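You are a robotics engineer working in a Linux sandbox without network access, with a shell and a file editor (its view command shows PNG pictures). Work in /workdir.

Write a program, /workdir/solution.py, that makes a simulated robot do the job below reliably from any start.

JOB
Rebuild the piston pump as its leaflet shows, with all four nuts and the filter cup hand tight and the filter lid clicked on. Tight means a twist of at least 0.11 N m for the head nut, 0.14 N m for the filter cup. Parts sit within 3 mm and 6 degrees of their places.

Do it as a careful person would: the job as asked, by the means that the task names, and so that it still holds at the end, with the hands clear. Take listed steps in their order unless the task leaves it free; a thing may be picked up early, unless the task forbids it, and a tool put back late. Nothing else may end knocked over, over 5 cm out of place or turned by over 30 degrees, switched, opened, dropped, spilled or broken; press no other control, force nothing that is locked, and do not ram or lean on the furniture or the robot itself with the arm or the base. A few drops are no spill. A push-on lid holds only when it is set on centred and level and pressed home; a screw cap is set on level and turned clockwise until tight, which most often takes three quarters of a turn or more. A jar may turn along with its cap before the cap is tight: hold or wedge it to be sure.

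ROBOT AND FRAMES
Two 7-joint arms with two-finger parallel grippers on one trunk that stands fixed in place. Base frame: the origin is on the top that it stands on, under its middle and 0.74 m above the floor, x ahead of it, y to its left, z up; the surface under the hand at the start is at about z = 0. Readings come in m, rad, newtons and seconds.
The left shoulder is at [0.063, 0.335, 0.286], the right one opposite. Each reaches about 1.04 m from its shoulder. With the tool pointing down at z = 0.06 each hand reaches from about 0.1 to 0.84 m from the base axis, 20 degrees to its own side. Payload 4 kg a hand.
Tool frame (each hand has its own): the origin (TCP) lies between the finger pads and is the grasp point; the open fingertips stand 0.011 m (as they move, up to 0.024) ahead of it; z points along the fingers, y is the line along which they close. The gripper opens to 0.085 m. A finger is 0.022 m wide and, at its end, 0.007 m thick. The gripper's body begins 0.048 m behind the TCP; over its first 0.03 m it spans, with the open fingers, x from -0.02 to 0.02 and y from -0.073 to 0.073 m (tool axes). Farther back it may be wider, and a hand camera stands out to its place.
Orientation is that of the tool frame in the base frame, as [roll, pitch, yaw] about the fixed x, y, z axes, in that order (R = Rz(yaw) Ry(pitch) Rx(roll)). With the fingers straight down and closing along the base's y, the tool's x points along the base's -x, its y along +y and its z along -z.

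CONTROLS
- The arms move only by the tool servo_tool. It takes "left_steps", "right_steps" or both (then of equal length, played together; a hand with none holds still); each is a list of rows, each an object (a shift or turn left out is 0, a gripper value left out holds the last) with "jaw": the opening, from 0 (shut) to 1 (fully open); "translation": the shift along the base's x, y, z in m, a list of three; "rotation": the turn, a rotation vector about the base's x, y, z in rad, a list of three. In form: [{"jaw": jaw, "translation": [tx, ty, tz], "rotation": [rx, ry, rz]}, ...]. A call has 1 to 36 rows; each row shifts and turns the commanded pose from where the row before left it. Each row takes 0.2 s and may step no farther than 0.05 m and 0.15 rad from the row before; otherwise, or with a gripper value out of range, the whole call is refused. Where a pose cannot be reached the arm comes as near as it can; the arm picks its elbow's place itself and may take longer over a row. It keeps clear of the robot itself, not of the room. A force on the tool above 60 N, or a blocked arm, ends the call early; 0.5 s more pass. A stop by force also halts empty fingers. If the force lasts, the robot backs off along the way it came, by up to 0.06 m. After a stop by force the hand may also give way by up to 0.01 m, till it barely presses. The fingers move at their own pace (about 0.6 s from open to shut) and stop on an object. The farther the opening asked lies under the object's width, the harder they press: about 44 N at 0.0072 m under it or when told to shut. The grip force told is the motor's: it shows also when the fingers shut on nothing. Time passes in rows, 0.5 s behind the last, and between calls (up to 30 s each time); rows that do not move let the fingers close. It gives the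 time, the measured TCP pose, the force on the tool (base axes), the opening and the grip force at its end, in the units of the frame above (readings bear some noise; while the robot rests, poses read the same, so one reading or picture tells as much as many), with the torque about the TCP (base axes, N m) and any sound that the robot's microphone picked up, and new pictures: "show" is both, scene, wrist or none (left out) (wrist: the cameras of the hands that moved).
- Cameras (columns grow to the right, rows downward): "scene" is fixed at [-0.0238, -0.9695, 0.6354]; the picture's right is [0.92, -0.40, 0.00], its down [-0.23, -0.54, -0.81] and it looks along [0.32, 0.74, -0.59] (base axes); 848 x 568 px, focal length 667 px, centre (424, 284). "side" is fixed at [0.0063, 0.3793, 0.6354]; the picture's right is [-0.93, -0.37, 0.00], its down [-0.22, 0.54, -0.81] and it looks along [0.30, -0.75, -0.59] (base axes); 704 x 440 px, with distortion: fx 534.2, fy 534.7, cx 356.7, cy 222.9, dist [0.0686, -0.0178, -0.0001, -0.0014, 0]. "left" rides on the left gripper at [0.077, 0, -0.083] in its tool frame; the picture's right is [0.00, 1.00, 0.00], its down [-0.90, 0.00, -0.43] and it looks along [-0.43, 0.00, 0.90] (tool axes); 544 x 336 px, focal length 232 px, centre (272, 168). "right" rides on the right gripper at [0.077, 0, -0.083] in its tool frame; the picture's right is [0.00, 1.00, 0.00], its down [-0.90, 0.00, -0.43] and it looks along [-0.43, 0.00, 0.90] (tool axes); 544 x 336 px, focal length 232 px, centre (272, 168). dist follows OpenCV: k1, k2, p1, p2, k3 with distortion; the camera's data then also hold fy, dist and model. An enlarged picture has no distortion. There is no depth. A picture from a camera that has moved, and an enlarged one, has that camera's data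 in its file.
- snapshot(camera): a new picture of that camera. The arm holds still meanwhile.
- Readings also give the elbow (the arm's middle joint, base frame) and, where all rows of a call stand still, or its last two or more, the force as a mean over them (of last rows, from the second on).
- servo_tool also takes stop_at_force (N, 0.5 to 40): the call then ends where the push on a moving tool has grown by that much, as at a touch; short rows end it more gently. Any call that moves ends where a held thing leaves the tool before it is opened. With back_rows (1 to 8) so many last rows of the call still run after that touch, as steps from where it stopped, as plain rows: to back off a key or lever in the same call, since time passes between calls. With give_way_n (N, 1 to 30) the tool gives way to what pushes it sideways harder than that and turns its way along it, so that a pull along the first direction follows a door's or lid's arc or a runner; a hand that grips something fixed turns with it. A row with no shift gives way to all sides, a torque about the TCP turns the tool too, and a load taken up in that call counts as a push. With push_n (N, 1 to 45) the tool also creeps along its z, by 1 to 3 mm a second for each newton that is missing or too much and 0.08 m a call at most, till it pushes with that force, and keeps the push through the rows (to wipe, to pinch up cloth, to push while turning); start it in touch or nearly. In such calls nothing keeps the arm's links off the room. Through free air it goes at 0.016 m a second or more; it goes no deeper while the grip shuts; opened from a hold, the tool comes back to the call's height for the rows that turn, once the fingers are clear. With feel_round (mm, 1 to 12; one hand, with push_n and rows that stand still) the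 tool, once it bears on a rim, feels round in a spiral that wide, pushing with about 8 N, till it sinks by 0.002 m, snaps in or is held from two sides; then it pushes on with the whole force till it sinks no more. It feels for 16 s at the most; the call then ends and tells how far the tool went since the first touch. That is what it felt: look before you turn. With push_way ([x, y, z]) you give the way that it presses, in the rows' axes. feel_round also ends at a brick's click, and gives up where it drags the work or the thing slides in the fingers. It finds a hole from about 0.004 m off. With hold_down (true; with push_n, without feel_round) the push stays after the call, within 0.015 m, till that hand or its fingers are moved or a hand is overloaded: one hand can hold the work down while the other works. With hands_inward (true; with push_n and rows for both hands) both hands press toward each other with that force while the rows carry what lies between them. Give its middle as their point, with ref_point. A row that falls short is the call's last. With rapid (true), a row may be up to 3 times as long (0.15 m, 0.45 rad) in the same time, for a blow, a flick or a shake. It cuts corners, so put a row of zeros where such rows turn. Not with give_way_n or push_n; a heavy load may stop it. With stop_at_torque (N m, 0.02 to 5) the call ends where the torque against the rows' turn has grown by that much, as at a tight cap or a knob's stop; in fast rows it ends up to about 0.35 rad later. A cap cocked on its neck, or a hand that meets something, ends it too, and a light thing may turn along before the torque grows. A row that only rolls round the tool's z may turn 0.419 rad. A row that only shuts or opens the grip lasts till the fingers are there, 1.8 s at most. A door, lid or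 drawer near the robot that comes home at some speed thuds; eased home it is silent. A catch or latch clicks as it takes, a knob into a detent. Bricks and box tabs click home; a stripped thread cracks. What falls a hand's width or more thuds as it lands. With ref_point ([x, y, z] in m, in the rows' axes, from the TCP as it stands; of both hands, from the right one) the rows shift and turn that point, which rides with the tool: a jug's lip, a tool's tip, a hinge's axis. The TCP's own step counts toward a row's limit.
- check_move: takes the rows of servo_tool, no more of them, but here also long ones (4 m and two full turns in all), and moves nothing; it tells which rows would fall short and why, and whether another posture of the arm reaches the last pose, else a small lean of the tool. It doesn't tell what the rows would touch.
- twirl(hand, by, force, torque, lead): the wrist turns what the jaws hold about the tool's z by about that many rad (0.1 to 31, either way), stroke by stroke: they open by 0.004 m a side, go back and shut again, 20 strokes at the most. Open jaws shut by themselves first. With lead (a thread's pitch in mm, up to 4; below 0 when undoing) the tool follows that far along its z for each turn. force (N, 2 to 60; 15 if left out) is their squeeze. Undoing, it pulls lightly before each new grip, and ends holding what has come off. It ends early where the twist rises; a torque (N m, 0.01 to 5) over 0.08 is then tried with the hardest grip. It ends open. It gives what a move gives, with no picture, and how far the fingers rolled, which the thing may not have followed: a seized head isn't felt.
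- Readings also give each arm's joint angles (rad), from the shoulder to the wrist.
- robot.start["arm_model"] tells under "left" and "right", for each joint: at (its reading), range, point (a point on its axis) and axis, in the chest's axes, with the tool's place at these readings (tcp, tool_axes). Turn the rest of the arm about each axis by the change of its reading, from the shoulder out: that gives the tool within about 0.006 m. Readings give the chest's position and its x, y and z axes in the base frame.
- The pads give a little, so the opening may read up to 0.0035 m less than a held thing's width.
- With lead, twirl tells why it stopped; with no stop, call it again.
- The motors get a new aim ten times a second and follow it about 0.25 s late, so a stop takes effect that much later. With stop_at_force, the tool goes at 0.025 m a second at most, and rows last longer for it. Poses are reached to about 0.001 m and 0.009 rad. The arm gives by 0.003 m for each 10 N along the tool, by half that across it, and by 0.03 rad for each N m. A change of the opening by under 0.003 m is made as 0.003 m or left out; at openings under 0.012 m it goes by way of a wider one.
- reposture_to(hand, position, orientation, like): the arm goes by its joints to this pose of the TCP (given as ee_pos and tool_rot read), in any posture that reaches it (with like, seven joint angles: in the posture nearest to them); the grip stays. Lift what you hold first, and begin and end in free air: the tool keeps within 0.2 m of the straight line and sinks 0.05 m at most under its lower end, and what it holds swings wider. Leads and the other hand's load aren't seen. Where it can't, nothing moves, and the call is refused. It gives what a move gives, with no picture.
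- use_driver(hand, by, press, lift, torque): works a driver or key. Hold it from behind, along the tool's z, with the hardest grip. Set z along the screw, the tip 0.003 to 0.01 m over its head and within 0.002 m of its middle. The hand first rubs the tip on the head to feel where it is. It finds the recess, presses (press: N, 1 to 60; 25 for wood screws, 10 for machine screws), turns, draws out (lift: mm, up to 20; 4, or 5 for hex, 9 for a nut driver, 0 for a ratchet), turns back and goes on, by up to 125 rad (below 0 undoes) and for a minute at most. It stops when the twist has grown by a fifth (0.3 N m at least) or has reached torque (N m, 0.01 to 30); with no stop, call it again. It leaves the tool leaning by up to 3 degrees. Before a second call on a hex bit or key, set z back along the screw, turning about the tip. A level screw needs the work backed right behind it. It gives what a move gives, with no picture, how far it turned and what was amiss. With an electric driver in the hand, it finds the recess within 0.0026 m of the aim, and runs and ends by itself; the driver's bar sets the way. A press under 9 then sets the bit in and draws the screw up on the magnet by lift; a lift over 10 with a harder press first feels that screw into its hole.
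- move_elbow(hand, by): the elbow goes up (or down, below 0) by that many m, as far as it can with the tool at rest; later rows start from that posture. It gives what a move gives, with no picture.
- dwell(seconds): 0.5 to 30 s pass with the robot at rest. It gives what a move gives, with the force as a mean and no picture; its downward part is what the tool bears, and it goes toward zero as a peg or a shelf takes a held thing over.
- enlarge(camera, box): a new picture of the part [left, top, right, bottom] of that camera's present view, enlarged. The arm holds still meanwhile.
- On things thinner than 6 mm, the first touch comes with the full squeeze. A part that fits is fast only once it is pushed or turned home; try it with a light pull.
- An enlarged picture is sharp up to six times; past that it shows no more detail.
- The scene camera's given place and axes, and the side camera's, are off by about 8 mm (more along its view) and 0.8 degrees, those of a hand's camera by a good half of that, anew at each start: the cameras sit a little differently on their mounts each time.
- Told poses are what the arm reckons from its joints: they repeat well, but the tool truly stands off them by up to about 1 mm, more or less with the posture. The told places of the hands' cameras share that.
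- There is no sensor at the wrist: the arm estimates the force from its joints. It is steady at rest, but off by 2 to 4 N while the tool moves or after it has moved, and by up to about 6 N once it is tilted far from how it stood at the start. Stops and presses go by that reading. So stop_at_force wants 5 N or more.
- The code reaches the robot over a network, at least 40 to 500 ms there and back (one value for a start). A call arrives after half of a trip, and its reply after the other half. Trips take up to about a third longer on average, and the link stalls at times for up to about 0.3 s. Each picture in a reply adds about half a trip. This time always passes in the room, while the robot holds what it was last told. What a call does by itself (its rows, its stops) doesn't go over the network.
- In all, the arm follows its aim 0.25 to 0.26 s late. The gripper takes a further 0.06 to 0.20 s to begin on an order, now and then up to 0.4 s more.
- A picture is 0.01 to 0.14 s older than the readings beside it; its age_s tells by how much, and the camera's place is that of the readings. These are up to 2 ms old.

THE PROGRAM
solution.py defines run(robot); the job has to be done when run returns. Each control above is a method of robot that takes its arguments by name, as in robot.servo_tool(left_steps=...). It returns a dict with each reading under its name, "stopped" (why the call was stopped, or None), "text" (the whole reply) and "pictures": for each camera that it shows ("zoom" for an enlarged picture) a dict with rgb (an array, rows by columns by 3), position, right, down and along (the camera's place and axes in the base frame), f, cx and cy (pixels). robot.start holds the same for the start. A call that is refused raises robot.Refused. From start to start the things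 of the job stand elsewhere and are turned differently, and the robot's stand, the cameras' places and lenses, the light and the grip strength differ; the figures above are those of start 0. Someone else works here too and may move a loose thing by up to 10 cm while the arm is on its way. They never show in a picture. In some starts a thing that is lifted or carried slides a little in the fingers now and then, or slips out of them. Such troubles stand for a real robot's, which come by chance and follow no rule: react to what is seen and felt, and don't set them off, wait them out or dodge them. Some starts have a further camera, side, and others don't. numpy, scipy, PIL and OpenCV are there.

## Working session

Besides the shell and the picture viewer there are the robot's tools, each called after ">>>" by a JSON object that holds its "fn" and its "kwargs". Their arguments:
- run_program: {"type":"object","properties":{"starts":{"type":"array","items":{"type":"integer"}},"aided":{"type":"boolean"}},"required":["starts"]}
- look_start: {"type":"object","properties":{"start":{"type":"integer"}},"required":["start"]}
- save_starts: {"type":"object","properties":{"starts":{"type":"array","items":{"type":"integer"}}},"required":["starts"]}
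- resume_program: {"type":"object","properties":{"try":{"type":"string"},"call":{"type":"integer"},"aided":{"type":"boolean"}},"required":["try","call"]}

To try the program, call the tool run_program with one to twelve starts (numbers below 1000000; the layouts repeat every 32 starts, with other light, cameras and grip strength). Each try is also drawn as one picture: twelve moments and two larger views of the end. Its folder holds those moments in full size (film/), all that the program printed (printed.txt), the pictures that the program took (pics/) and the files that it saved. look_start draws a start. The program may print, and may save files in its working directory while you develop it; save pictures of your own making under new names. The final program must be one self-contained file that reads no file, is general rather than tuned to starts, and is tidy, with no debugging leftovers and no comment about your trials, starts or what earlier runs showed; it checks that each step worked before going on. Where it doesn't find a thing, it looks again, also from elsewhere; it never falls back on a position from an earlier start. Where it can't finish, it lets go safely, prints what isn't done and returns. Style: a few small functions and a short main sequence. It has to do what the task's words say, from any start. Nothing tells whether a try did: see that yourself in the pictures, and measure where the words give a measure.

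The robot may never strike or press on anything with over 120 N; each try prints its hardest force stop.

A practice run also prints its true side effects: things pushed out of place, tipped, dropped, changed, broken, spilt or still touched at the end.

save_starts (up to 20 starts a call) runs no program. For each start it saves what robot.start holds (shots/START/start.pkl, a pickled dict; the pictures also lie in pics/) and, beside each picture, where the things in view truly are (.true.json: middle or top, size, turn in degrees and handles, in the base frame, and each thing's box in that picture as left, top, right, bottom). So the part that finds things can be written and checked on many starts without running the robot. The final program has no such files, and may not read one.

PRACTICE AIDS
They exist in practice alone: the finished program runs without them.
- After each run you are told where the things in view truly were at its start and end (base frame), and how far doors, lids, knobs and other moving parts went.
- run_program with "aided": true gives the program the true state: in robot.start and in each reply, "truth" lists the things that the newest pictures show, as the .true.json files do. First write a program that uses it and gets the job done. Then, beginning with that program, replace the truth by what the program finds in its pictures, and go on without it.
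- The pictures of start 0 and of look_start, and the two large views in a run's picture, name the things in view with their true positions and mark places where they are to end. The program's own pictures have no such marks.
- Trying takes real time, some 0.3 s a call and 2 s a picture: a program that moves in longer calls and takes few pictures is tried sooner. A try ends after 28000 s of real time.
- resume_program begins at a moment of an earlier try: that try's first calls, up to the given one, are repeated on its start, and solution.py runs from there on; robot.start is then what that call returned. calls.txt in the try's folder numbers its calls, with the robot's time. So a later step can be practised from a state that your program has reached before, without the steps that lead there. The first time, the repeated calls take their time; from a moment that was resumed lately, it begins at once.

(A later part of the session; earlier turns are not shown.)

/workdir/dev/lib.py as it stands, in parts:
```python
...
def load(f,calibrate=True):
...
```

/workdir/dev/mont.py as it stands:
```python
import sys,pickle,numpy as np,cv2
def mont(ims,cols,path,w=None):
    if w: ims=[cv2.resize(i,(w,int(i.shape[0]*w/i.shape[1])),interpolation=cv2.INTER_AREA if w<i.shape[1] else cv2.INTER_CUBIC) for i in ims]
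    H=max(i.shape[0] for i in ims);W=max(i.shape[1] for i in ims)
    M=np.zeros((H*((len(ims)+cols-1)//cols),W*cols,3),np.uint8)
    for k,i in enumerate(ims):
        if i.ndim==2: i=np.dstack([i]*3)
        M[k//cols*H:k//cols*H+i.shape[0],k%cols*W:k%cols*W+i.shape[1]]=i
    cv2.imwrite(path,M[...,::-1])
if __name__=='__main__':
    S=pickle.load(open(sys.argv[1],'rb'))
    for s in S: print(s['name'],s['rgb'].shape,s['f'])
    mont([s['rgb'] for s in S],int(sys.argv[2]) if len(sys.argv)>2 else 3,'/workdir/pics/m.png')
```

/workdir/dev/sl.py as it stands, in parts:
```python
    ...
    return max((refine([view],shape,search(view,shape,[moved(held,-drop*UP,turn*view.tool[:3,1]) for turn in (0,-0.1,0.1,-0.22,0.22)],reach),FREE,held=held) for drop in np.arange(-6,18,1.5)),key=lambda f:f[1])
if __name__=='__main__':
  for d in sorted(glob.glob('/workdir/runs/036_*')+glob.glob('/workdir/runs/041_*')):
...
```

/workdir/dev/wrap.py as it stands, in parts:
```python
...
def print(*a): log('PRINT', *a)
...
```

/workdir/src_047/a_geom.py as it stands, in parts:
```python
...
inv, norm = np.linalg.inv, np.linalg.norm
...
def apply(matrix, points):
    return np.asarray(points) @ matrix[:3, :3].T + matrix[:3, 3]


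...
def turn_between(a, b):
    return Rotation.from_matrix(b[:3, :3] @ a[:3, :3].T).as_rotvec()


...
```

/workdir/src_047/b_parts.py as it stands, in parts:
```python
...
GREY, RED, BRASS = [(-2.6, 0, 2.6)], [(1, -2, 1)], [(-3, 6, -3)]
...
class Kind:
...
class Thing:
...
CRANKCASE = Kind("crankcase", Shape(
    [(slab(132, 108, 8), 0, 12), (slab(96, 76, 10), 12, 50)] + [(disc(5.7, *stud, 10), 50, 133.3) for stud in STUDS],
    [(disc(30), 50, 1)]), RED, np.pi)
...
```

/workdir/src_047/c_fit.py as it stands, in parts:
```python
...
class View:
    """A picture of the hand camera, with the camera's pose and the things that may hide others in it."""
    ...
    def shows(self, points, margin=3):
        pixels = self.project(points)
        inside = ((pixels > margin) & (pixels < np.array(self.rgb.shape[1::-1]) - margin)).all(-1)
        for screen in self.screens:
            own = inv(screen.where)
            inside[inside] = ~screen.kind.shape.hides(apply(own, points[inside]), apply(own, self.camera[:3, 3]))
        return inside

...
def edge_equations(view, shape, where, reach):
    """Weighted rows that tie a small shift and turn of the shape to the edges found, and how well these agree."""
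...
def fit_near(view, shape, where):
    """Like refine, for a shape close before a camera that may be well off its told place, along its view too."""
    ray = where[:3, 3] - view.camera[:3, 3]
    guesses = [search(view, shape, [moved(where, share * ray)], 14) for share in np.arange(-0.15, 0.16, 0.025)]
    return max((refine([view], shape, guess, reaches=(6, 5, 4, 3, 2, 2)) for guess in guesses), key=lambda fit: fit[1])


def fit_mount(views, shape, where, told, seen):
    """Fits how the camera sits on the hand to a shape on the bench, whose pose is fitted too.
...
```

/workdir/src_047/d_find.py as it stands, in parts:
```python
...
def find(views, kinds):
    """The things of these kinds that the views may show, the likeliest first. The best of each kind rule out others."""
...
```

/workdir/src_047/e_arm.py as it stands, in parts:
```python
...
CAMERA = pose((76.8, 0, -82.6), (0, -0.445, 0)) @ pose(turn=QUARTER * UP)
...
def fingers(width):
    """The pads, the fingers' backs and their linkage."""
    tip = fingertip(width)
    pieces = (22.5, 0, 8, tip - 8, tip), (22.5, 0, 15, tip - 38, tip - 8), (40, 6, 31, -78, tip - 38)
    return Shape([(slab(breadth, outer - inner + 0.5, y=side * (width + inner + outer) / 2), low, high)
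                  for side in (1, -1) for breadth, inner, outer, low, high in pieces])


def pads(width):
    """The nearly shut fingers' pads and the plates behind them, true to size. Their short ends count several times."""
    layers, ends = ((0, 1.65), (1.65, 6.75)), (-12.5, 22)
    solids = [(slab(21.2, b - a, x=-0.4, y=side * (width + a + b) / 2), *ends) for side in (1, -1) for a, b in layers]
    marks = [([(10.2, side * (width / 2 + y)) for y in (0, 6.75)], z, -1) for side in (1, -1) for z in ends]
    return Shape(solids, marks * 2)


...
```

```bash
cd /workdir && cat src/c_fit.py src/d_find.py
```

```text
# ---------------------------------------------------------------- pictures and model fitting

def sample(image, pixels):
    pixels = np.atleast_3d(pixels.astype(np.float32)).reshape(len(pixels), -1, 2)
    return cv2.remap(image, pixels, None, cv2.INTER_LINEAR, borderMode=cv2.BORDER_REPLICATE)


def contrast(change, level):
    """Relative change of colour. Hue counts most, since grain and shadows hardly alter it."""
    change = change / (level + 20)
    bright = change.mean(-1, keepdims=True)
    return np.sqrt(bright[..., 0] ** 2 + 4 * ((change - bright) ** 2).sum(-1))


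class View:
    """A picture of the hand camera, with the camera's pose and the things that may hide others in it."""

    def __init__(self, picture, mount):
        self.rgb = picture["rgb"].astype(np.float32)
        self.focal, self.centre = picture["f"], np.array([picture["cx"], picture["cy"]]) - 0.5
        self.told = pose(np.array(picture["position"]) * 1000)
        self.told[:3, :3] = Rotation.from_matrix(np.c_[picture["right"], picture["down"], picture["along"]]).as_matrix()
        self.camera, self.screens, self.ridge_maps = self.told @ mount, [], {}

    def project(self, points):
        local = apply(inv(self.camera), points)
        return self.focal * local[..., :2] / np.maximum(local[..., 2:], 1) + self.centre

    def lift(self, pixel, height):
        """The point at this height that the pixel shows."""
        ray = self.camera[:3, :3] @ np.r_[(np.array(pixel) - self.centre) / self.focal, 1]
        return self.camera[:3, 3] + ray * (height - self.camera[2, 3]) / ray[2]

    def scale(self, point):
        """Pixels per mm at a point."""
        return self.focal / max(apply(inv(self.camera), point)[2], 1)

    def shows(self, points, margin=3):
        pixels = self.project(points)
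        inside = ((pixels > margin) & (pixels < np.array(self.rgb.shape[1::-1]) - margin)).all(-1)
        for screen in self.screens:
            own = inv(screen.where)
            inside[inside] = ~screen.kind.shape.hides(apply(own, points[inside]), apply(own, self.camera[:3, 3]))
        return inside

    def edges(self, shape, where):
        """The shape's visible edge points, their pixels and the edges' normals in the picture."""
        points, along = shape.visible_edges(apply(inv(where), self.camera[:3, 3]))
        points, along = apply(where, points), along @ where[:3, :3].T
        pixels = self.project(points)
        step = self.project(points + along) - pixels
        length = norm(step, axis=1)
        keep = self.shows(points) & (length > 0.25 * self.scale(where[:3, 3]))
        return points[keep], pixels[keep], step[keep, ::-1] * (1, -1) / length[keep, None]

    def ridges(self, blur):
        """Edge strength (0 to 1) across each of eight directions."""
        if blur not in self.ridge_maps:
            soft = cv2.GaussianBlur(self.rgb, None, blur)
            dy, dx = np.gradient(soft * 2.5 * blur, axis=(0, 1))
            strong = np.array([contrast(dx * c + dy * s, soft) for c, s, _ in
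                               (heading(k * np.pi / 8).astype(np.float32) for k in range(8))])
            strong = np.maximum(strong - 0.7 * np.roll(strong, 4, 0), 0)
            self.ridge_maps[blur] = strong / (strong + 0.2)
        return self.ridge_maps[blur]

    def match(self, pixels, normals, reach):
        """How far along each normal the picture's edge lies, and how clear it is (0 to 1)."""
        steps = np.arange(-int(reach) - 3, int(reach) + 4)
        line = pixels[:, None] + steps[:, None] * normals[:, None]
        aside = normals[:, None, ::-1] * (1, -1)
        colours = sum(sample(self.rgb, line + k * aside) for k in (-1, 0, 1)) / 3
        colours = ndimage.gaussian_filter1d(colours, 0.8, axis=1)
        strength = contrast(1.5 * (colours[:, 2:] - colours[:, :-2]), colours.mean(1, keepdims=True))
        left, mid, right = strength[:, :-2], strength[:, 1:-1], strength[:, 2:]
        shift = steps[2:-2] + 0.5 * (right - left) / np.maximum(2 * mid - left - right, 1e-6)
        clear = np.where((mid >= left) & (mid > right), mid ** 2 / (mid ** 2 + 0.15 ** 2), 0)
        best = np.arange(len(pixels)), (clear / (1 + (shift / reach) ** 2)).argmax(1)
        return np.clip(shift[best], -reach - 2, reach + 2), clear[best]


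def brightness(views, points):
    return np.median(np.vstack([sample(view.rgb, view.project(points)[None])[0][view.shows(points)] for view in views]))


def search(view, shape, guesses, reach):
    """Slides each guessed pose level by up to reach; gives the one whose edges lie best on the picture's."""
    best = 0, guesses[0]
    for where in guesses:
        middle = apply(where, shape.middle)
        span = reach * view.scale(middle)
        stride = 1 if span < 14 else 2 if span < 50 else 3
        _, pixels, normals = view.edges(shape, where)
        if len(pixels) < 12:
            continue
        thin = slice(None, None, 1 + len(pixels) // 160)
        ways = np.round(np.arctan2(normals[thin, 1], normals[thin, 0]) * 8 / np.pi).astype(int) % 8
        steps = np.arange(-int(span / stride) - 1, int(span / stride) + 2) * stride
        maps = view.ridges(0.3 + 0.7 * stride)
        columns, rows = (np.clip(np.round(pixels[thin, k]).astype(int)[:, None] + steps, 0, maps.shape[2 - k] - 1)
                         for k in (0, 1))
        scores = maps[ways[:, None, None], rows[:, :, None], columns[:, None, :]].mean(0)
        row, column = np.unravel_index(scores.argmax(), scores.shape)
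        if scores.max() > best[0]:
            pixel = view.project(middle) + (steps[column], steps[row])
            best = scores.max(), moved(where, view.lift(pixel, middle[2]) - middle)
    return best[1]


def edge_equations(view, shape, where, reach):
    """Weighted rows that tie a small shift and turn of the shape to the edges found, and how well these agree."""
    points, pixels, normals = view.edges(shape, where)
    if len(points) < 12:
        return np.zeros((0, 3)), np.zeros((0, 3)), np.zeros(0), 0.0
    shift, clear = view.match(pixels, normals, reach)
    local = apply(inv(view.camera), points)
    slope = np.c_[normals, -(normals * local[:, :2]).sum(1) / local[:, 2]] * view.focal / local[:, 2:]
    weight = np.sqrt(clear / (1 + (shift / (0.4 * reach)) ** 2))
    agreement = np.mean(clear * np.exp(-(shift / max(1.2, 0.25 * view.scale(where[:3, 3]))) ** 2))
    return points, slope @ view.camera[:3, :3].T * weight[:, None], shift * weight, agreement


FLAT, LEVEL, FREE = (1, 1, 0, 0, 0, 1), (1, 1, 1, 0, 0, 1), (1, 1, 1, 1, 1, 1)


def refine(views, shape, where, freedom=LEVEL, reaches=(6, 4, 3, 2, 2), held=None):
    """Fits the pose (its free shifts and turns, in base axes) to the edges. Gives it and their agreement.

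    A held thing is tied to the pose in which it was gripped: firmly sideways, and loosely where it can slide or turn.
    """
    for reach in reaches:
        middle, stiffness, off = apply(where, shape.middle), np.full(6, 0.5), np.zeros(6)
        if held is not None:
            off = np.r_[middle - apply(held, shape.middle), turn_between(held, where) * shape.radius]
            stiffness = 3 * views[0].scale(middle) ** 2 / (1 + (off * (0, 0, 1, 1, 1, 1) / 1.5) ** 2)
        points, slopes, shifts, agreements = zip(*(edge_equations(view, shape, where, reach) for view in views))
        points, slopes, shifts = np.vstack(points), np.vstack(slopes), np.concatenate(shifts)
        rows = np.c_[slopes, np.cross(points - middle, slopes) / shape.radius] * freedom
        step = np.linalg.solve(rows.T @ rows + np.diag(stiffness), rows.T @ shifts - stiffness * off)
        where = pose(middle + step[:3], step[3:] / shape.radius) @ pose(-middle) @ where
    return where, np.mean(agreements)


def fit_near(view, shape, where):
    """Like refine, for a shape close before a camera that may be well off its told place, along its view too."""
    ray = where[:3, 3] - view.camera[:3, 3]
    guesses = [search(view, shape, [moved(where, share * ray)], 14) for share in np.arange(-0.15, 0.16, 0.025)]
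    return max((refine([view], shape, guess, reaches=(6, 5, 4, 3, 2, 2)) for guess in guesses), key=lambda fit: fit[1])


def fit_mount(views, shape, where, told, seen):
    """Fits how the camera sits on the hand to a shape on the bench, whose pose is fitted too.

    A point on the hand, whose place in the camera's frame is told, has to come out where it is seen.
    In each view the arm may stand a little off its told place.
    """
    mount, errors = np.eye(4), np.zeros((len(views), 3))
    stiffness = np.repeat([0.01, 0.01, 0.05, 2, 5], [3, 3, 3, 3, errors.size])
    across = 40 * np.c_[np.eye(2), -seen[:2] / seen[2]]
    for slide, reach in zip((25, 20, 12, 6, 0, 0, 0, 0, 0, 0), (5, 5, 5, 4, 5, 4, 3, 2, 2, 2)):
        point = apply(inv(mount), told)
        rows = [np.c_[np.zeros((2, 6)), across, np.cross(point, across) / 100, np.zeros((2, errors.size))]]
        shifts = [across @ point]
        for view, error, own in zip(views, errors, np.eye(len(views)) * (not slide)):
            view.camera, there = view.told @ mount, moved(where, error)
            near = search(view, shape, [there], slide) if slide else there
            points, slopes, shift, _ = edge_equations(view, shape, near, reach)
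            local, local_slopes = apply(inv(view.camera), points), slopes @ view.camera[:3, :3]
            rows.append(np.c_[np.c_[slopes, np.cross(points - where[:3, 3], slopes) / 100] * FLAT,
                              -local_slopes, -np.cross(local, local_slopes) / 100, np.kron(own, slopes)])
            shifts.append(shift + slopes @ (near - there)[:3, 3])
        rows, shifts = np.vstack(rows), np.concatenate(shifts)
        off = np.r_[np.zeros(6), mount[:3, 3], 100 * turn_between(np.eye(4), mount), errors.ravel()]
        step = np.linalg.solve(rows.T @ rows + np.diag(stiffness), rows.T @ shifts - stiffness * off)
        where, mount = moved(where, step[:3], step[3:6] / 100), mount @ pose(step[6:9], step[9:12] / 100)
        errors += step[12:].reshape(-1, 3)
    return mount, where


# ---------------------------------------------------------------- finding things

CELL, CORNER, CELLS = 2, np.array([-120, -860]), (420, 620)
LEVELS = (0, 11.5)      # a part stands on the bench or on one of the blocks


def paint_map(views, paint, height):
    """A plan of the bench that tells how much of this paint the views show at this height."""
    bench = np.median(np.log([view.rgb[::8, ::8] + 10 for view in views]), (0, 1, 2))
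    plane = np.array([[CELL, 0, CORNER[0]], [0, CELL, CORNER[1]], [0, 0, height], [0, 0, 1]])
    total = 0
    for view in views:
        tint = np.log(cv2.GaussianBlur(view.rgb, None, 0.7) + 10) - bench
        likeness = np.clip((tint @ np.transpose(paint)).min(2), 0, 1)
        clear = np.ones(likeness.shape, np.float32)
        for corners in (apply(screen.where, solid) for screen in view.screens for solid in screen.kind.shape.corners):
            if apply(inv(view.camera), corners)[:, 2].min() > 5:
                cv2.fillConvexPoly(clear, cv2.convexHull(view.project(corners).astype(np.int32)), 0)
        lens = np.c_[view.focal * np.eye(3, 2), np.r_[view.centre, 1]]
        total += cv2.warpPerspective(np.dstack([likeness * clear, clear]).astype(np.float32),
                                     lens @ inv(view.camera)[:3] @ plane, CELLS,
                                     flags=cv2.INTER_LINEAR | cv2.WARP_INVERSE_MAP)
    return total[..., 0] / np.maximum(total[..., 1], 1)


def spots(views, kind, count, yaws, tilt=UPRIGHT):
    """The places (x, y, yaw, strength) where a patch of the kind's paint has the outline of its main body."""
    half = int(norm(kind.shape.solids[0][0], axis=1).max() / CELL) + 8
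    top = Thing(kind, kind.resting((0, 0, 0), 0, tilt)).body[:, 2].max()
    plan = paint_map(views, kind.paint, 0.7 * top if tilt == LYING else top)
    responses = []
    for yaw in yaws:
        corners = apply(pose(turn=yaw * UP), kind.shape.corners[0])[::2, :2] / CELL + half
        inside = cv2.fillConvexPoly(np.zeros((2 * half + 1,) * 2), (corners * 16).astype(np.int32), 1, shift=4)
        gap = ndimage.distance_transform_edt(1 - inside)
        ring = (gap > 1.5) & (gap < 6)
        responses.append(cv2.filter2D(plan, -1, inside / inside.sum() - ring / ring.sum(), borderType=0))
    best, turn = np.max(responses, 0), np.argmax(responses, 0)
    rows, columns = np.nonzero((best == ndimage.maximum_filter(best, half)) & (best > 0.12))
    found = np.c_[np.c_[columns, rows] * CELL + CORNER, yaws[turn[rows, columns]], best[rows, columns]]
    return found[np.argsort(-found[:, 3])[:count]]


def best_views(views, thing):
    """The views that show most of the thing, the nearest first."""
    shares = np.array([view.shows(thing.corners).mean() for view in views])
    views = [view for view, share in zip(views, shares) if share >= max(0.9 * shares.max(), 0.4)]
    return sorted(views, key=lambda view: -view.scale(thing.middle))


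def identify(views, kind, at, yaw, reach, tilts):
    """The thing of this kind near the place that agrees best with the views, on whichever level and side it lies."""
    found = [Thing(kind, kind.resting(np.r_[at[:2], 0], yaw, tilts[0]), 0.0)]
    views = best_views(views, found[0])
    for level, tilt in itertools.product(LEVELS if kind in PARTS else [0], tilts if views else []):
        where, fine = kind.resting(np.r_[at[:2], level], yaw, tilt), np.arange(-4, 5) * 1.5 / kind.shape.radius
        for turns in (np.arange(30) * np.pi / 15, fine) if tilt == LYING else [fine if kind.period else [0]]:
            middle = apply(where, kind.shape.middle)
            guesses = [pose(middle, turn * UP) @ pose(-middle) @ where for turn in turns]
            where = search(views[0], kind.shape, guesses, reach)
        where, score = refine(views, kind.shape, where, FLAT)
        found.append(Thing(kind, where, score * (1 - 0.028 * tilt)))
    return max(found, key=lambda thing: thing.score)


def tumbled(views, near, reach):
    """Like identify, for a thing near this one that may lean or lie any way up, on the bench or high on the pump."""
    def evidence(thing):
        edges = sum(len(view.edges(shape, thing.where)[0]) for view in views)
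        rests = 0.9 * level - 5 < thing.foot < level + 55
        return (thing.score - 0.3) * edges ** 0.5 * (1 - 0.03 * thing.tilt) * rests

    kind, shape, views, guesses = near.kind, near.kind.shape, best_views(views, near), [[near.where]]
    level = near.foot * (near.foot > 40)
    if not views:
        return Thing(kind, near.where, 0.0)
    for tilt in np.linspace(0, np.pi, 9):
        for spin in np.linspace(0, kind.period, max(round(2.5 * kind.period * np.sin(tilt)), 1), endpoint=False):
            guesses.append([kind.resting((*near.middle[:2], level), k * np.pi / 12, tilt, spin) for k in range(24)])
    found = [Thing(kind, *refine(views[:3], shape, search(view, shape, turned, reach), FREE, (14, 10, 7, 5)))
             for turned in guesses for view in views[:2]]
    found = [Thing(kind, *refine(views, shape, thing.where, FREE)) for thing in sorted(found, key=evidence)[-8:]]
    return max(found, key=evidence)


def find(views, kinds):
    """The things of these kinds that the views may show, the likeliest first. The best of each kind rule out others."""
    found, kept, sure = [], [], []
    sides = [(kind, tilt) for kind in dict.fromkeys(kinds) for tilt in kind.tilts]
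    for kind, tilt in [(kind, tilt) for kind, tilt in sides if tilt != UPSIDE_DOWN or kind is PISTON]:
        yaws = np.arange(0, kind.period, 0.1) if kind.period > 1.1 else np.zeros(1)
        for x, y, yaw, strength in spots(views, kind, 10 + 3 * kinds.count(kind), yaws, tilt):
            found.append(identify(views, kind, (x, y), yaw, 12, [tilt]))
            found[-1].score *= min(1, 0.5 + strength) * (0.87 if tilt else 1)
    for thing in sorted(found, key=lambda thing: -thing.score):
        alike = [other for other in kept if other.kind is thing.kind]
        if thing.score > 0.25 and not any(other.covers(thing) for other in sure + alike):
            kept.append(thing)
            sure += [thing] if len(alike) < kinds.count(thing.kind) else []
    return kept


def find_tumbled(views, kind, pump, known):
    """Fits the kind, any way up, to the pump's top and to patches of its paint that known things don't account for."""
    patches = spots(views, kind, 20, np.arange(0, 3.1, 0.2))
    places = [Thing(kind, kind.resting((x, y, 0), yaw)) for x, y, yaw, _ in patches]
    places = [place for place in places if kind in BULKY and not any(other.covers(place) for other in known)]
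    found = [tumbled(views, place, 22) for place in places[:6]]
    deck = max(top for outline, _, top in pump.kind.shape.solids if np.ptp(outline[:, 0]) > 40)
    for level in {deck, pump.kind.shape.top if kind in BULKY else deck}:
        thing = tumbled(views, Thing(kind, kind.resting((*pump.middle[:2], level), pump.yaw)), 32)
        found += [thing] if thing.score > 0.45 and pump.distance([thing.middle]) > 3 else []
    return [replace(thing, score=0.85 * thing.score) for thing in found]


def find_leaflet(views, pump):
    """The leaflet stands on a wedge behind the pump and faces the robot; it is found by its lower edge."""
    found = spots(views, LEAFLET, 9, np.arange(-0.3, 0.31, 0.03))
    found = found[(found[:, 3] > 0.2) & (found[:, 0] > pump[0, 3])]
    found = sorted(found, key=lambda spot: norm(spot[:2] - pump[:2, 3]))
    return [Thing(LEAFLET, pose((x, y, 0), yaw * UP)) for x, y, yaw, _ in found[:1]]
```

```bash
cd /workdir && sed -n 275,322p src/f_job.py; ls runs/051_start1013 | head -20; cat dev/lib.py dev/h.py dev/ps.py; cat dev/wrap.py
```

```text
    """Makes sure of a thing from close by. Gives the tool's pose."""
    view, kind = bench.arm.close_up(thing.corners, 13), thing.kind
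    view.screens.append(bench.pump)
    if thing.foot < 20:
        seen = identify([view], kind, thing.middle, thing.yaw, 10, kind.tilts)
        where, score = refine([view], kind.shape, seen.where)
        seen.score = score * (norm((where - seen.where)[:3, 3]) < 6)
    else:
        seen = Thing(kind, *refine([view], kind.shape, search(view, kind.shape, [thing.where], 3)))
    if kind in BULKY and (seen.score < 0.62 or thing.tilt > 0.1):
        seen = max(seen, tumbled([view], thing, 12), key=lambda one: one.score + 0.05 * (one is seen))
    if seen.score < 0.42 - 0.02 * seen.tilt:
        bench.things.remove(thing)
        raise Trouble(f"the {kind.name} is not where it was seen")
    thing.where = seen.where
    return view.tool


def as_gripped(thing, tool):
    """The thing's pose in the tool frame, once the fingers have centred it and turned it square to them."""
    held = inv(tool) @ thing.where
    spin = bearing(held[1]) - QUARTER
    held = held @ pose(turn=(wrap(4 * spin) / 4 if thing.kind.period == np.pi else spin) * UP)
    return moved(held, (0, -apply(held, thing.kind.shape.middle)[1], 0))


def pick(bench, thing):
    """Hovers over the thing and takes it. Where a finger meets something, it tries another way round."""
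    arm, kind, above = bench.arm, thing.kind, None

    def far(tool):
        return above is None or norm(turn_between(above, tool)) > 0.6

    def option(tool, cost=0):
        width = thing.width(tool)
        cost += 15 * (width > 70) + 10 * far(tool) if width < OPEN - 3 else np.inf
        return cost, min(width + 12, OPEN), tool

    bench.tried.append(thing)
    for _ in range(8):
        tool = choose(bench, itertools.starmap(option, grasps(thing)), thing, least=-9)
        width, opening = thing.width(tool), option(tool)[1]
        if far(tool):
            bench.travel(moved(tool, HOVER * UP), opening)
            above = recognise(bench, thing)
            continue
        free = arm.glide(moved(tool, 25 * UP), above, stop_at_force=12) and arm.shift(-25 * UP, step=5, stop_at_force=8)
        if free or arm.tool[2, 3] < tool[2, 3] + 1.5:
calls.txt
film
film.png
pics
printed.txt
solution.py
import sys,glob,pickle,time
sys.path.insert(0,'/workdir/dev')
from mont import mont
for f in sorted(glob.glob('/workdir/src/[a-z]_*.py')): exec(compile(open(f).read(),f,'exec'))
np.set_printoptions(suppress=True,precision=2,linewidth=200)
RUNS=sorted(glob.glob('/workdir/runs/022_*/shots.pkl'))+sorted(glob.glob('/workdir/runs/*/survey.pkl'))
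def load(f,calibrate=True):
    D=pickle.load(open(f,'rb')); S=D['shots']; T={}
    for s in S:
        for t in s.get('truth',[]):
            if 'centre' in t: T[(t['name'],round(t['centre'][0],2),round(t['centre'][1],2))]=t
    T=list(T.values()); V=[View(s,np.eye(4)) for s in S]
    t=[t for t in T if t['name']=='pump crankcase'][0]
    pump=pose((t['centre'][0]*1e3-8,t['centre'][1]*1e3,0),(0,0,-np.pi/2))
    if not calibrate: return V,T,pump
    mount,p,sc=fit_mount([v for v in V if v.shows(pump[None,:3,3])[0]],CRANKCASE.shape,pump)
    for v in V: v.camera=v.told@mount
    return V,T,p,mount,sc,pump
def true_pose(t): return pose(np.r_[t['centre'][:2],t['foot_top_z'][0]]*1e3,(0,0,np.radians(t['yaw'])))
KINDS={k.name:k for k in PARTS}
import json,os
def pics(run):
    out=[]
    for f in sorted(glob.glob('/workdir/runs/%s/pics/*_zoom.png'%run)):
        j=json.load(open(f[:-3]+'json')); j['rgb']=cv2.imread(f)[...,::-1].copy(); j['name']=f; out.append(j)
    return out
import re
def fits(run,stepname,whos):
    """(view, pose) of the first fit after each move"""
    P=pics(run); E=[int(l.split()[0]) for l in open('/workdir/runs/%s/calls.txt'%run) if 'enlarge' in l]; assert len(E)==len(P),(len(E),len(P))
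    out=[];step='';n=0;w=85;k=0;lastwho=None
    for l in open('/workdir/runs/%s/log.txt'%run):
        if l.startswith('STEP'): step=' '.join(l.split()[2:-4])
        if l.startswith(' mount'):
            a=[float(x) for x in re.findall(r'-?\d+\.?\d*',l)[:6]]; mount=pose(a[:3],np.array(a[3:])*1e-3)
        m=re.match(r'  #(\d+) .* w ([\d.]+) ',l)
        if m: n=int(m[1]); w=float(m[2]); k=-1; lastwho=None
        m=re.match(r' fit \d+ (\w+) \[(.*?)\] yaw (\S+) tilt \[(.*?)\] score ([\d.]+)',l)
        if not m: continue
        new=m[1]!=lastwho; k+= new and m[1]!='seen_on_pump'; lastwho=m[1]
        if new and step==stepname and m[1] in whos:
            v=View(P[[i for i,e in enumerate(E) if e>n][k]],mount); v.tool=v.told@inv(CAMERA); v.screens.append(Thing(Kind('f',fingers(w),GREY),v.tool))
            t=np.radians([float(x) for x in m[4].split()])
            if norm(t)<0.3: out.append((v,pose([float(x) for x in m[2].split()],(-t[1],t[0],0))@pose(turn=np.radians(float(m[3]))*UP),float(m[5]),m[1]))
    return out
from lib import *
KK = {k.name: k for k in PARTS + [NUT_BLOCK, PISTON_BLOCK, LEAFLET]}
def state(run,i):
    S=pickle.load(open('/workdir/runs/%s/state%d.pkl'%(run,i),'rb'))
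    arm=Arm.__new__(Arm); arm.side='right'; arm.mount,arm.shoulder,arm.lens=S['mount'],S['shoulder'],S['lens']
    arm.reading={'right_tool_rot':[np.pi,0,0],'right_ee_pos':[.35,-.2,.3],'right_gripper_width':.03,'right_joint angles':[0,0,0,1.5,0,1.5,0]}
    arm.reaches=lambda *a:True
    b=Bench(arm); b.pump=Thing(replace(CRANKCASE,shape=Shape(*S['pump'][:2])),S['pump'][2]); b.wall=Thing(WALL,pose(b.pump.where[:3,3])); b.things=[Thing(KK[n],w,s) for n,w,s in S['things'] if n in KK]
    return b
from h import *
def stock(run,n,i):
    b=state(run,i); D=pickle.load(open('/workdir/runs/%s/survey%d.pkl'%(run,n),'rb'))
    V=[View(s,D['mount']) for s in D['shots']]
    if n==1: V=V[:-1]
    for v in V: v.screens.append(Thing(Kind('f',fingers(85),GREY),v.told@inv(CAMERA)))
    b.wanted=PARTS[i:]; b.take_stock(V,None); return b
for a in sys.argv[1:]:
    run,n,i=a.split(':'); t0=time.time(); b=stock(run,int(n),int(i))
    print(a,'%.0fs'%(time.time()-t0),*['%.2f@%.0f,%.0f,%.0f(%.1f)'%(t.score,*t.middle,t.tilt) for t in b.things if t.kind is PISTON and t.score>0.28],flush=True)


# ================= development wrapper
import pickle, time, traceback, os
np.set_printoptions(suppress=True, precision=2, linewidth=220)
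LOGF = open('log.txt', 'w'); SHOTS = []; NV = [0]; SPY = [None]
def log(*a): LOGF.write(' '.join(str(x) for x in a) + '\n'); LOGF.flush()
def print(*a): log('PRINT', *a)
class Spy:
    def __init__(s, r): s.r = r; s.start = r.start; s.Refused = r.Refused; s.n = 0; s.truth = []
    def __getattr__(s, n):
        def f(**k):
            s.n += 1
            if time.time() - T0 > LIMIT: raise TimeoutError('real time limit')
            try: r = getattr(s.r, n)(**k)
            except s.Refused as e: log('REFUSED', n, e); raise
            if n == 'enlarge':
                s.truth = r.get('truth', []); SHOTS.append(dict(r['pictures']['zoom'], truth=s.truth))
            elif n == 'check_move':
                if 'fall short' in r['text']: log('  #%d' % s.n, 'check', r['text'][:300].replace('\n', ' | '))
            elif 'clock' in r:
                o = {a: b for a, b in k.items() if 'steps' not in a}
                extra = [l for l in r['text'].split('\n') if not l.startswith(('left', 'right_', 'chest', 'clock', 'right joints', 'truth'))]
                log('  #%d' % s.n, r['clock'], n[:5], len(k.get('right_steps', [])), o or '', np.array(r['right_ee_pos']) * 1e3, 'F', r['right_wrist_force'], 'Mz', r['right_moment'][2], 'w', '%.1f' % (r['right_gripper_width'] * 1e3), r['right_grasp_force'], '|q', np.array(r['right_joint angles']), 'el', r['right_elbow'][2], '|', *extra)
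            return r
        return f
def show(v, shape, where, name):
    im = v.rgb.astype(np.uint8).copy()
    for p in v.edges(shape, where)[1]: cv2.circle(im, tuple((p * 16).round().astype(int).tolist()), 10, (0, 255, 0), -1, cv2.LINE_AA, 4)
    NV[0] += 1; cv2.putText(im, '%d %s' % (NV[0], name), (4, 14), 0, 0.5, (255, 255, 0)); cv2.imwrite('v%03d.jpg' % NV[0], im[..., ::-1]); return NV[0]
def desc(w): return '%s yaw %.1f tilt %s' % (w[:3, 3], np.degrees(bearing(w[:, 0])), np.degrees(w[:2, 2]))
_refine = refine; LASTS = [0]
def refine(views, shape, where, freedom=LEVEL, reaches=(6, 4, 3, 2, 2), held=None):
    w, s = _refine(views, shape, where, freedom, reaches, held)
    caller = __import__('sys')._getframe(1); who = caller.f_code.co_name
    if who in ('seen_on_pump', 'measure_pump', 'measure_load', 'recognise'):
        n = show(views[0], shape, w, who + ' %.2f' % s)
        log(' fit', n, who, desc(w), 'score %.2f' % s, '' if held is None else 'off %s' % (apply(w, shape.middle) - apply(held, shape.middle)))
    return w, s
_identify = identify
def identify(views, kind, at, yaw, reach, tilts):
    t = _identify(views, kind, at, yaw, reach, tilts)
    if __import__('sys')._getframe(1).f_code.co_name != 'find':
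        log(' fit', 'hover', kind.name, desc(t.where), 'moved', t.middle - at, 'score %.2f' % t.score, 'SIDE %d' % (t.tilt / LYING), ['%.2f' % _identify(views, kind, at, yaw, reach, [k]).score for k in tilts if len(tilts) > 1])
    return t
_tumbled = tumbled
def tumbled(views, near, reach):
    t = _tumbled(views, near, reach); n = show(views[0], t.kind.shape, t.where, 'tumbled %.2f' % t.score) if len(views) == 1 else ''
    log(' fit', n, 'tumbled', t.kind.name, t.middle, 'tilt %.2f foot %.1f score %.2f' % (t.tilt, t.foot, t.score)); return t
_fit_near = fit_near
def fit_near(view, shape, where):
    w, s = _fit_near(view, shape, where); log(' calib fingers %.2f' % s, show(view, shape, w, 'fingers')); return w, s
_fit_mount = fit_mount
def fit_mount(views, shape, where, told, seen):
    m, w = _fit_mount(views, shape, where, told, seen); q = apply(inv(m), told)
    log(' calib', seen / seen[2] * q[2] - q, '%.1f' % (seen[2] - q[2]), ['%.2f' % edge_equations(v, shape, w, 2)[3] for v in views]); return m, w
_measure_load = Bench.measure_load
def measure_load(self):
    before = self.load and self.load.where; t = _measure_load(self)
    if np.abs(self.load.where - before).max() > 0.7: log(' slid', self.load.middle - apply(self.taken, self.load.kind.shape.middle), 'turn %.2f score %.2f' % (norm(turn_between(self.taken, self.load.where)), self.load.score))
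    return t
Bench.measure_load = measure_load
_survey = Bench.survey
def survey(self, sought=None):
    a = len(SHOTS); log('SURVEY'); _survey(self, sought)
    pickle.dump(dict(shots=SHOTS[a:], mount=self.arm.mount), open('survey%d.pkl' % self.surveys, 'wb'))
    log(' mount', self.arm.mount[:3, 3], turn_between(np.eye(4), self.arm.mount) * 1e3, 'pump', desc(self.pump.where))
    for k in [*dict.fromkeys(self.wanted), NUT_BLOCK, PISTON_BLOCK, LEAFLET]:
        log(' found', k.name, *['%.2f@%.0f,%.0f,%.0f%s' % (t.score, *t.middle, '(%.1f)' % t.tilt if t.tilt else '') for t in self.things if t.kind is k and (t.score > 0.4 or k is LEAFLET)])
Bench.survey = survey
KK = {k.name: k for k in PARTS + [NUT_BLOCK, PISTON_BLOCK, LEAFLET]}
_persevere = persevere
def persevere(bench, step):
    i = [s is step for s in STEPS].index(True); sh = bench.pump.kind.shape
    log('STEP', i, step.kind.name, 'call', SPY[0].n, 'real %.0f' % (time.time() - T0)); del SHOTS[:]
    pickle.dump(dict(step=i, mount=bench.arm.mount, shoulder=bench.arm.shoulder, lens=bench.arm.lens, pump=(sh.solids, sh.marks, bench.pump.where), things=[(t.kind.name, t.where, t.score) for t in bench.things], surveys=bench.surveys), open('state%d.pkl' % i, 'wb'))
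    try: return _persevere(bench, step)
    finally:
        if KEEP: pickle.dump(SHOTS, open('shots%d.pkl' % i, 'wb'))
if NOSCREW:
    for _s in [s for s in STEPS if s.kind is NUT][NOSCREW - 1:]: _s.fasten, _s.seat = None, (*_s.seat[:2], 128)
_run = run; T0 = time.time()
def run(robot):
    SPY[0] = robot = Spy(robot)
    try:
        if not RESUME: return _run(robot)
        S = pickle.loads(RESUME); arm = Arm.__new__(Arm); arm.heard = ''; arm.robot, arm.side, arm.mount, arm.shoulder, arm.lens = robot, 'right', S['mount'], S['shoulder'], S['lens']
        arm.call('dwell', seconds=0.5); bench = Bench(arm); bench.calibrated, bench.surveys, bench.wanted = True, S['surveys'], PARTS[S['step']:]
        bench.pump = Thing(replace(CRANKCASE, shape=Shape(*S['pump'][:2])), S['pump'][2]); bench.wall = Thing(WALL, pose(bench.pump.where[:3, 3])); bench.things = [Thing(KK[n], w, s) for n, w, s in S['things'] if n in KK]
        if 'experiment' in globals(): return experiment(bench, S['step'])
        for step in STEPS[S['step']:LAST]: persevere(bench, step)
    except Exception: log('CRASH', traceback.format_exc())
    finally: log('END real %.0f' % (time.time() - T0))
```

```bash
cd /workdir && cat src/e_arm.py
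```

```text
# ---------------------------------------------------------------- the arm

OPEN, WRIST, FOREARM, UPPER_ARM = 85, 309.5, 314, 421
NEAREST, FARTHEST = 250, 712     # the wrist's reach from the shoulder
CAMERA = pose((76.8, 0, -82.6), (0, -0.445, 0)) @ pose(turn=QUARTER * UP)
PICTURE = np.array([544, 336])


class Trouble(Exception):
    """A step did not work."""


def hand_pose(at, yaw, lean=0.0):
    """Fingers down, the camera on the side that yaw points to, and the fingers leant towards that side."""
    return pose(at, (0, 0, yaw)) @ pose(turn=(np.pi, 0, 0)) @ pose(turn=(0, lean, 0))


def yaw_of(tool):
    return np.arctan2(tool[0, 1], -tool[1, 1])


def lean_of(tool):
    return np.arctan2(tool[2, 0], -tool[2, 2])


def levelled(tool):
    """The pose with the line between its fingers made level."""
    return hand_pose(tool[:3, 3], yaw_of(tool), lean_of(tool))


def fingertip(width):
    """How far ahead of the TCP the fingertips stand at this opening."""
    return 24 - 13 * (max(width, 0) / OPEN) ** 2.6


def fingers(width):
    """The pads, the fingers' backs and their linkage."""
    tip = fingertip(width)
    pieces = (22.5, 0, 8, tip - 8, tip), (22.5, 0, 15, tip - 38, tip - 8), (40, 6, 31, -78, tip - 38)
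    return Shape([(slab(breadth, outer - inner + 0.5, y=side * (width + inner + outer) / 2), low, high)
                  for side in (1, -1) for breadth, inner, outer, low, high in pieces])


def pads(width):
    """The nearly shut fingers' pads and the plates behind them, true to size. Their short ends count several times."""
    layers, ends = ((0, 1.65), (1.65, 6.75)), (-12.5, 22)
    solids = [(slab(21.2, b - a, x=-0.4, y=side * (width + a + b) / 2), *ends) for side in (1, -1) for a, b in layers]
    marks = [([(10.2, side * (width / 2 + y)) for y in (0, 6.75)], z, -1) for side in (1, -1) for z in ends]
    return Shape(solids, marks * 2)


@functools.cache
def hand_points(width):
    """Points all over the fingers, the gripper's body, the camera and the wrist, in the tool frame."""
    palm = slab(40, width + 20), -78, fingertip(width) - 48
    body = Shape([palm, (slab(46, 50, x=80), -112, -66), (slab(60, 30, x=50), -150, -112)]
                 + [(disc(96, sides=10), z - 50, z) for z in range(-110, -300, -50)])
    grids = [itertools.product(*(np.linspace(low, high, 2 + int((high - low) / (4 if high - low < 35 else 12)))
                                 for low, high in zip(box.min(0), box.max(0)))) for box in fingers(width).corners]
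    return np.r_[list(itertools.chain(*grids)), body.edges[:, :3]]


class Arm:
    def __init__(self, robot, side):
        self.robot, self.side, self.reading = robot, side, robot.start
        joints = np.array(robot.start["arm_model"][side]["point"]) + robot.start["chest position"]
        self.shoulder = np.r_[joints[0, :2], joints[1, 2]] * 1000
        self.lens = {key: robot.start["pictures"][side][key] for key in ("f", "cx", "cy")}
        self.mount, self.heard = np.eye(4), ""

    def call(self, control, **arguments):
        self.reading = getattr(self.robot, control)(**arguments)
        self.heard += self.reading["text"].partition("heard:")[2].partition("\n")[0]
        return self.reading

    @property
    def tool(self):
        turn = Rotation.from_euler("xyz", self.reading[self.side + "_tool_rot"]).as_rotvec()
        return pose(np.array(self.reading[self.side + "_ee_pos"]) * 1000, turn)

    @property
    def joints(self):
        return self.reading[self.side + "_joint angles"]

    @property
    def width(self):
        return self.reading[self.side + "_gripper_width"] * 1000

    @property
    def fell_short(self):
        return "out of reach" in self.reading["text"]

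    def holds(self, width, within=3.5):
        return abs(self.width - width) < within and self.reading[self.side + "_grasp_force"] > 6

    def rows(self, path):
        return [{"translation": ((b - a)[:3, 3] / 1000).tolist(), "rotation": turn_between(a, b).tolist()}
                for a, b in zip([self.tool] + path, path)]

    def play(self, rows, opening=None, **options):
        """Runs the rows. Tells whether they ran to their end."""
        if opening is not None:
            rows[0]["jaw"] = float(np.clip(opening / OPEN, 0, 1))
        return not any(self.call("servo_tool", **{self.side + "_steps": rows[k:k + 36]}, **options)["stopped"]
                       or self.fell_short for k in range(0, len(rows), 36))

    def shift(self, by, turn=(0, 0, 0), step=30, swing=0.12, **options):
        count = int(max(norm(by) / step, norm(turn) / swing)) + 1
        shifts = np.diff(np.linspace(0, by, count + 1).round(1), axis=0) / 1000       # rows resolve 0.1 mm
        return self.play([{"translation": shift.tolist(), "rotation": (np.array(turn) / count).tolist()}
                          for shift in shifts], **options)

    def glide(self, goal, start=None, **options):
        start = self.tool if start is None else start
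        return self.shift((goal - start)[:3, 3], turn_between(start, goal), **options)

    def grip(self, opening):
        self.play([{}, {}], opening)

    def polar(self, tool):
        """The wrist's distance and bearing from the shoulder, the TCP's height, the hand's roll and its lean."""
        out = apply(levelled(tool), (0, 0, -WRIST)) - self.shoulder
        return np.array([norm(out[:2]), bearing(out), tool[2, 3], wrap(yaw_of(tool) - bearing(out)), lean_of(tool)])

    def station(self):
        """The present pose in polar form, with the roll counted as the last joint stands."""
        here, joint = self.polar(self.tool), self.joints[6] + self.joints[4] * (self.joints[5] < 0)
        here[3] = joint + wrap(here[3] - joint)
        return here

    def from_polar(self, radius, way, height, roll, lean):
        tool = hand_pose((0, 0, height), way + roll, lean)
        tool[:2, 3] = (self.shoulder + radius * heading(way) + WRIST * tool[:3, 2])[:2]
        return tool

    def raised(self, station, height):
        """The station at this height or above, drawn in as far as the arm's reach needs."""
        height = max(height, station[2])
        rise = height + WRIST * np.cos(station[4]) - self.shoulder[2]
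        return np.r_[min(station[0], np.sqrt(FARTHEST ** 2 - rise ** 2)), station[1], height, station[3:]]

    def arc(self, stations):
        """Poses a row apart through these polar stations. Such a path swings round the arm's own base."""
        path = []
        for a, b in zip(stations, stations[1:]):
            radius, way, height, _, lean = np.abs(b - a)
            turn, lever = abs((b - a)[[1, 3]].sum()), WRIST * np.abs(np.sin((a[4], b[4]))).max()
            length = norm((radius, way * max(a[0], b[0]), height)) + WRIST * lean + lever * turn
            count = int(np.ceil(max(length / 46, (turn + lean) / 0.14) - 0.02))
            path += [self.from_polar(*(a + (b - a) * (k + 1) / count)) for k in range(count)]
        return path

    def swing(self, *stations, **options):
        """Moves through the stations and tells whether it arrived. Where the arm falls short, it backs out a little."""
        if abs(self.tool[2, 1]) > 0.02:
            self.glide(levelled(self.tool))
        path = [self.tool] + self.arc([self.station(), *map(np.array, stations)])
        arrived = self.play(self.rows(path[1:]) or [{}], **options)
        if self.fell_short:
            reached = np.argmin([norm(tool - self.tool) for tool in path])
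            self.glide(path[max(reached - 4, 0)])
        return arrived

    def relax(self):
        """Where the joints have strayed towards their ends, rises and takes the plain posture, elbow on top."""
        flipped = abs(self.joints[4]) > 2
        strayed = flipped or abs(self.joints[2]) > 1.1
        if strayed:
            self.swing(self.raised(self.station(), 360 if flipped else 230))
            _, way, _, roll, _ = self.polar(self.tool)
            with contextlib.suppress(self.robot.Refused):
                self.call("reposture_to", hand=self.side, position=self.reading[self.side + "_ee_pos"],
                          orientation=self.reading[self.side + "_tool_rot"], like=[way, 0.1, 0, 1.5, 0, 1.6, roll])
        return strayed

    def strain(self, tool):
        """How awkward the pose is for the arm; infinite where it is out of reach."""
        out = apply(levelled(tool), (0, 0, -WRIST)) - self.shoulder
        span, (radius, way, _, roll, lean) = norm(out), self.polar(tool)
        margin = min(span - NEAREST, FARTHEST - span, 100 * (2.85 - abs(roll)), 300 * (2.1 - abs(way)))
        if margin < 0:
            return np.inf
        bend = np.arccos((span ** 2 + FOREARM ** 2 - UPPER_ARM ** 2) / (2 * span * FOREARM))
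        pitch = np.arctan2(radius, out[2]) + bend
        forearm = (np.sin(pitch) * heading(way) + np.cos(pitch) * UP) @ tool[:3, :3]
        if np.arccos(forearm[2]) > 1.8 + tool[2, 3] / 1000:        # a wrist bent farther could not rise from there
            return np.inf
        return max(20 - margin, 0) / 4 + abs(roll) / 4 + 30 * abs(lean) + 20 * max(abs(bearing(forearm)) - 2.6, 0)

    def reaches(self, *stations):
        path = self.arc([self.station(), *stations])
        rows = self.rows(path[::-1 - len(path) // 30][::-1]) or [{}]
        return "would fall short" not in self.robot.check_move(**{self.side + "_steps": rows})["text"]

    def picture(self, box):
        """Enlarges this box of the hand camera's view, at most six times."""
        half = np.clip((np.array(box[2:]) - box[:2]) / 2, PICTURE / 12, PICTURE / 2)
        middle = np.clip((np.array(box[2:]) + box[:2]) / 2, half, PICTURE - half)
        box = np.r_[middle - half, middle + half].round().astype(int).tolist()
        view = View(self.robot.enlarge(camera=self.side, box=box)["pictures"]["zoom"], self.mount)
        view.tool = view.told @ inv(CAMERA)
        view.screens.append(Thing(Kind("fingers", fingers(self.width), GREY), view.tool))
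        return view

    def close_up(self, points, margin):
        points = apply(inv(self.tool @ CAMERA @ self.mount), points)
        scale = self.lens["f"] / np.maximum(points[:, 2:], 20)
        pixels = points[:, :2] * scale + (self.lens["cx"], self.lens["cy"])
        return self.picture(np.r_[(pixels - margin * scale).min(0), (pixels + margin * scale).max(0)])
```

```bash
cd /workdir && cat > dev/oc.py <<'EOF'
from lib import *
def views_of(run,n=None):
    fs=sorted(glob.glob('/workdir/runs/%s/pics/*_zoom.png'%run))[:n]; out=[]
    for f in fs:
        j=json.load(open(f[:-3]+'json')); j['rgb']=cv2.imread(f)[...,::-1].copy(); out.append(j)
    return out
def mk(p,w,mount=np.eye(4)):
    v=View(p,mount); v.tool=v.told@inv(CAMERA); v.screens.append(Thing(Kind('f',fingers(w),GREY),v.tool)); return v
def calib(run,verbose=True,width=15):
    P=views_of(run,15); V=[mk(p,85) for p in P[:14]]; own=mk(P[14],width); own.screens=[]
    found=[t for v in V[:11] for t in find([v],[CRANKCASE]) if t.score>0.35]; pw=max(found,key=lambda t:t.score).where
    shape,front=pads(width),(10,0,12)
    hand,score=fit_near(own,shape,own.tool)
    VV=[v for v in V if v.shows(pw[None,:3,3])[0]]
    told,seen=apply(inv(CAMERA),front),apply(inv(own.camera)@hand,front)
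    mount,where=fit_mount(VV,CRANKCASE.shape,pw,told,seen)
    q=apply(inv(mount),told)
    if verbose: print(run,'fingers %.2f'%score,'mount',mount[:3,3],turn_between(np.eye(4),mount)*1e3,'res',seen/seen[2]*q[2]-q,'%.1f'%(seen[2]-q[2]),'pump',where[:3,3],['%.2f'%edge_equations(v,CRANKCASE.shape,where,2)[3] for v in VV],flush=True)
    return dict(V=V,VV=VV,own=own,hand=hand,mount=mount,where=where,pw=pw,told=told,seen=seen)
if __name__=='__main__':
    for r in sys.argv[1:]: calib(r)
EOF
cd dev; grep -n "jaw" ../runs/051_start1013/calls.txt | head -3; head -40 ../runs/051_start1013/calls.txt | cut -c1-150; time python oc.py 051_start1013 051_start1014 051_start1012 051_start1015
```

```text
1 4.6 s servo_tool
2 5.6 s servo_tool
3 6.5 s servo_tool
4 9.7 s servo_tool
5 9.8 s enlarge
6 12.1 s servo_tool
7 12.2 s enlarge
8 13.9 s servo_tool
9 14.0 s enlarge
10 16.5 s servo_tool
11 16.6 s enlarge
12 18.0 s servo_tool
13 18.1 s enlarge
14 20.4 s servo_tool
15 20.5 s enlarge
16 22.9 s servo_tool
17 22.9 s enlarge
18 25.7 s servo_tool
19 25.8 s enlarge
20 27.8 s servo_tool
21 27.8 s enlarge
22 30.4 s servo_tool
23 30.5 s enlarge
24 32.2 s servo_tool
25 32.2 s enlarge
26 39.1 s check_move
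27 41.9 s servo_tool
28 42.0 s enlarge
29 42.1 s check_move
30 46.1 s servo_tool
31 46.1 s enlarge
32 46.3 s check_move
33 49.9 s servo_tool
34 50.0 s enlarge
35 51.6 s servo_tool
36 51.7 s enlarge
37 81.8 s check_move
38 86.8 s servo_tool
39 90.0 s servo_tool
40 90.0 s enlarge
051_start1013 fingers 0.63 mount [  1.59  -1.17 -17.79] [-6.65 -4.4  -4.73] res [0.   0.01 0.  ] -4.2 pump [ 329.45 -104.59    0.  ] ['0.62', '0.58', '0.56', '0.47', '0.48', '0.51']
051_start1014 fingers 0.68 mount [ -0.6   -4.69 -15.27] [-6.39  2.62 -1.61] res [0. 0. 0.] -5.2 pump [ 330.36 -104.62    0.  ] ['0.63', '0.58', '0.60', '0.60', '0.57', '0.65']
051_start1012 fingers 0.69 mount [-3.42  0.21  6.84] [-2.11  7.48 -2.4 ] res [0. 0. 0.] 1.7 pump [ 331.19 -404.73    0.  ] ['0.64', '0.77', '0.66', '0.55', '0.50', '0.64', '0.66', '0.61']
051_start1015 fingers 0.76 mount [ 2.06  1.95 -2.21] [ 5.15  2.9  -1.78] res [0. 0. 0.] -0.2 pump [ 330.44 -206.15    0.  ] ['0.62', '0.68', '0.67', '0.66', '0.59', '0.64', '0.64', '0.68']
real	0m33.533s
user	0m32.330s
sys	0m1.706s
```

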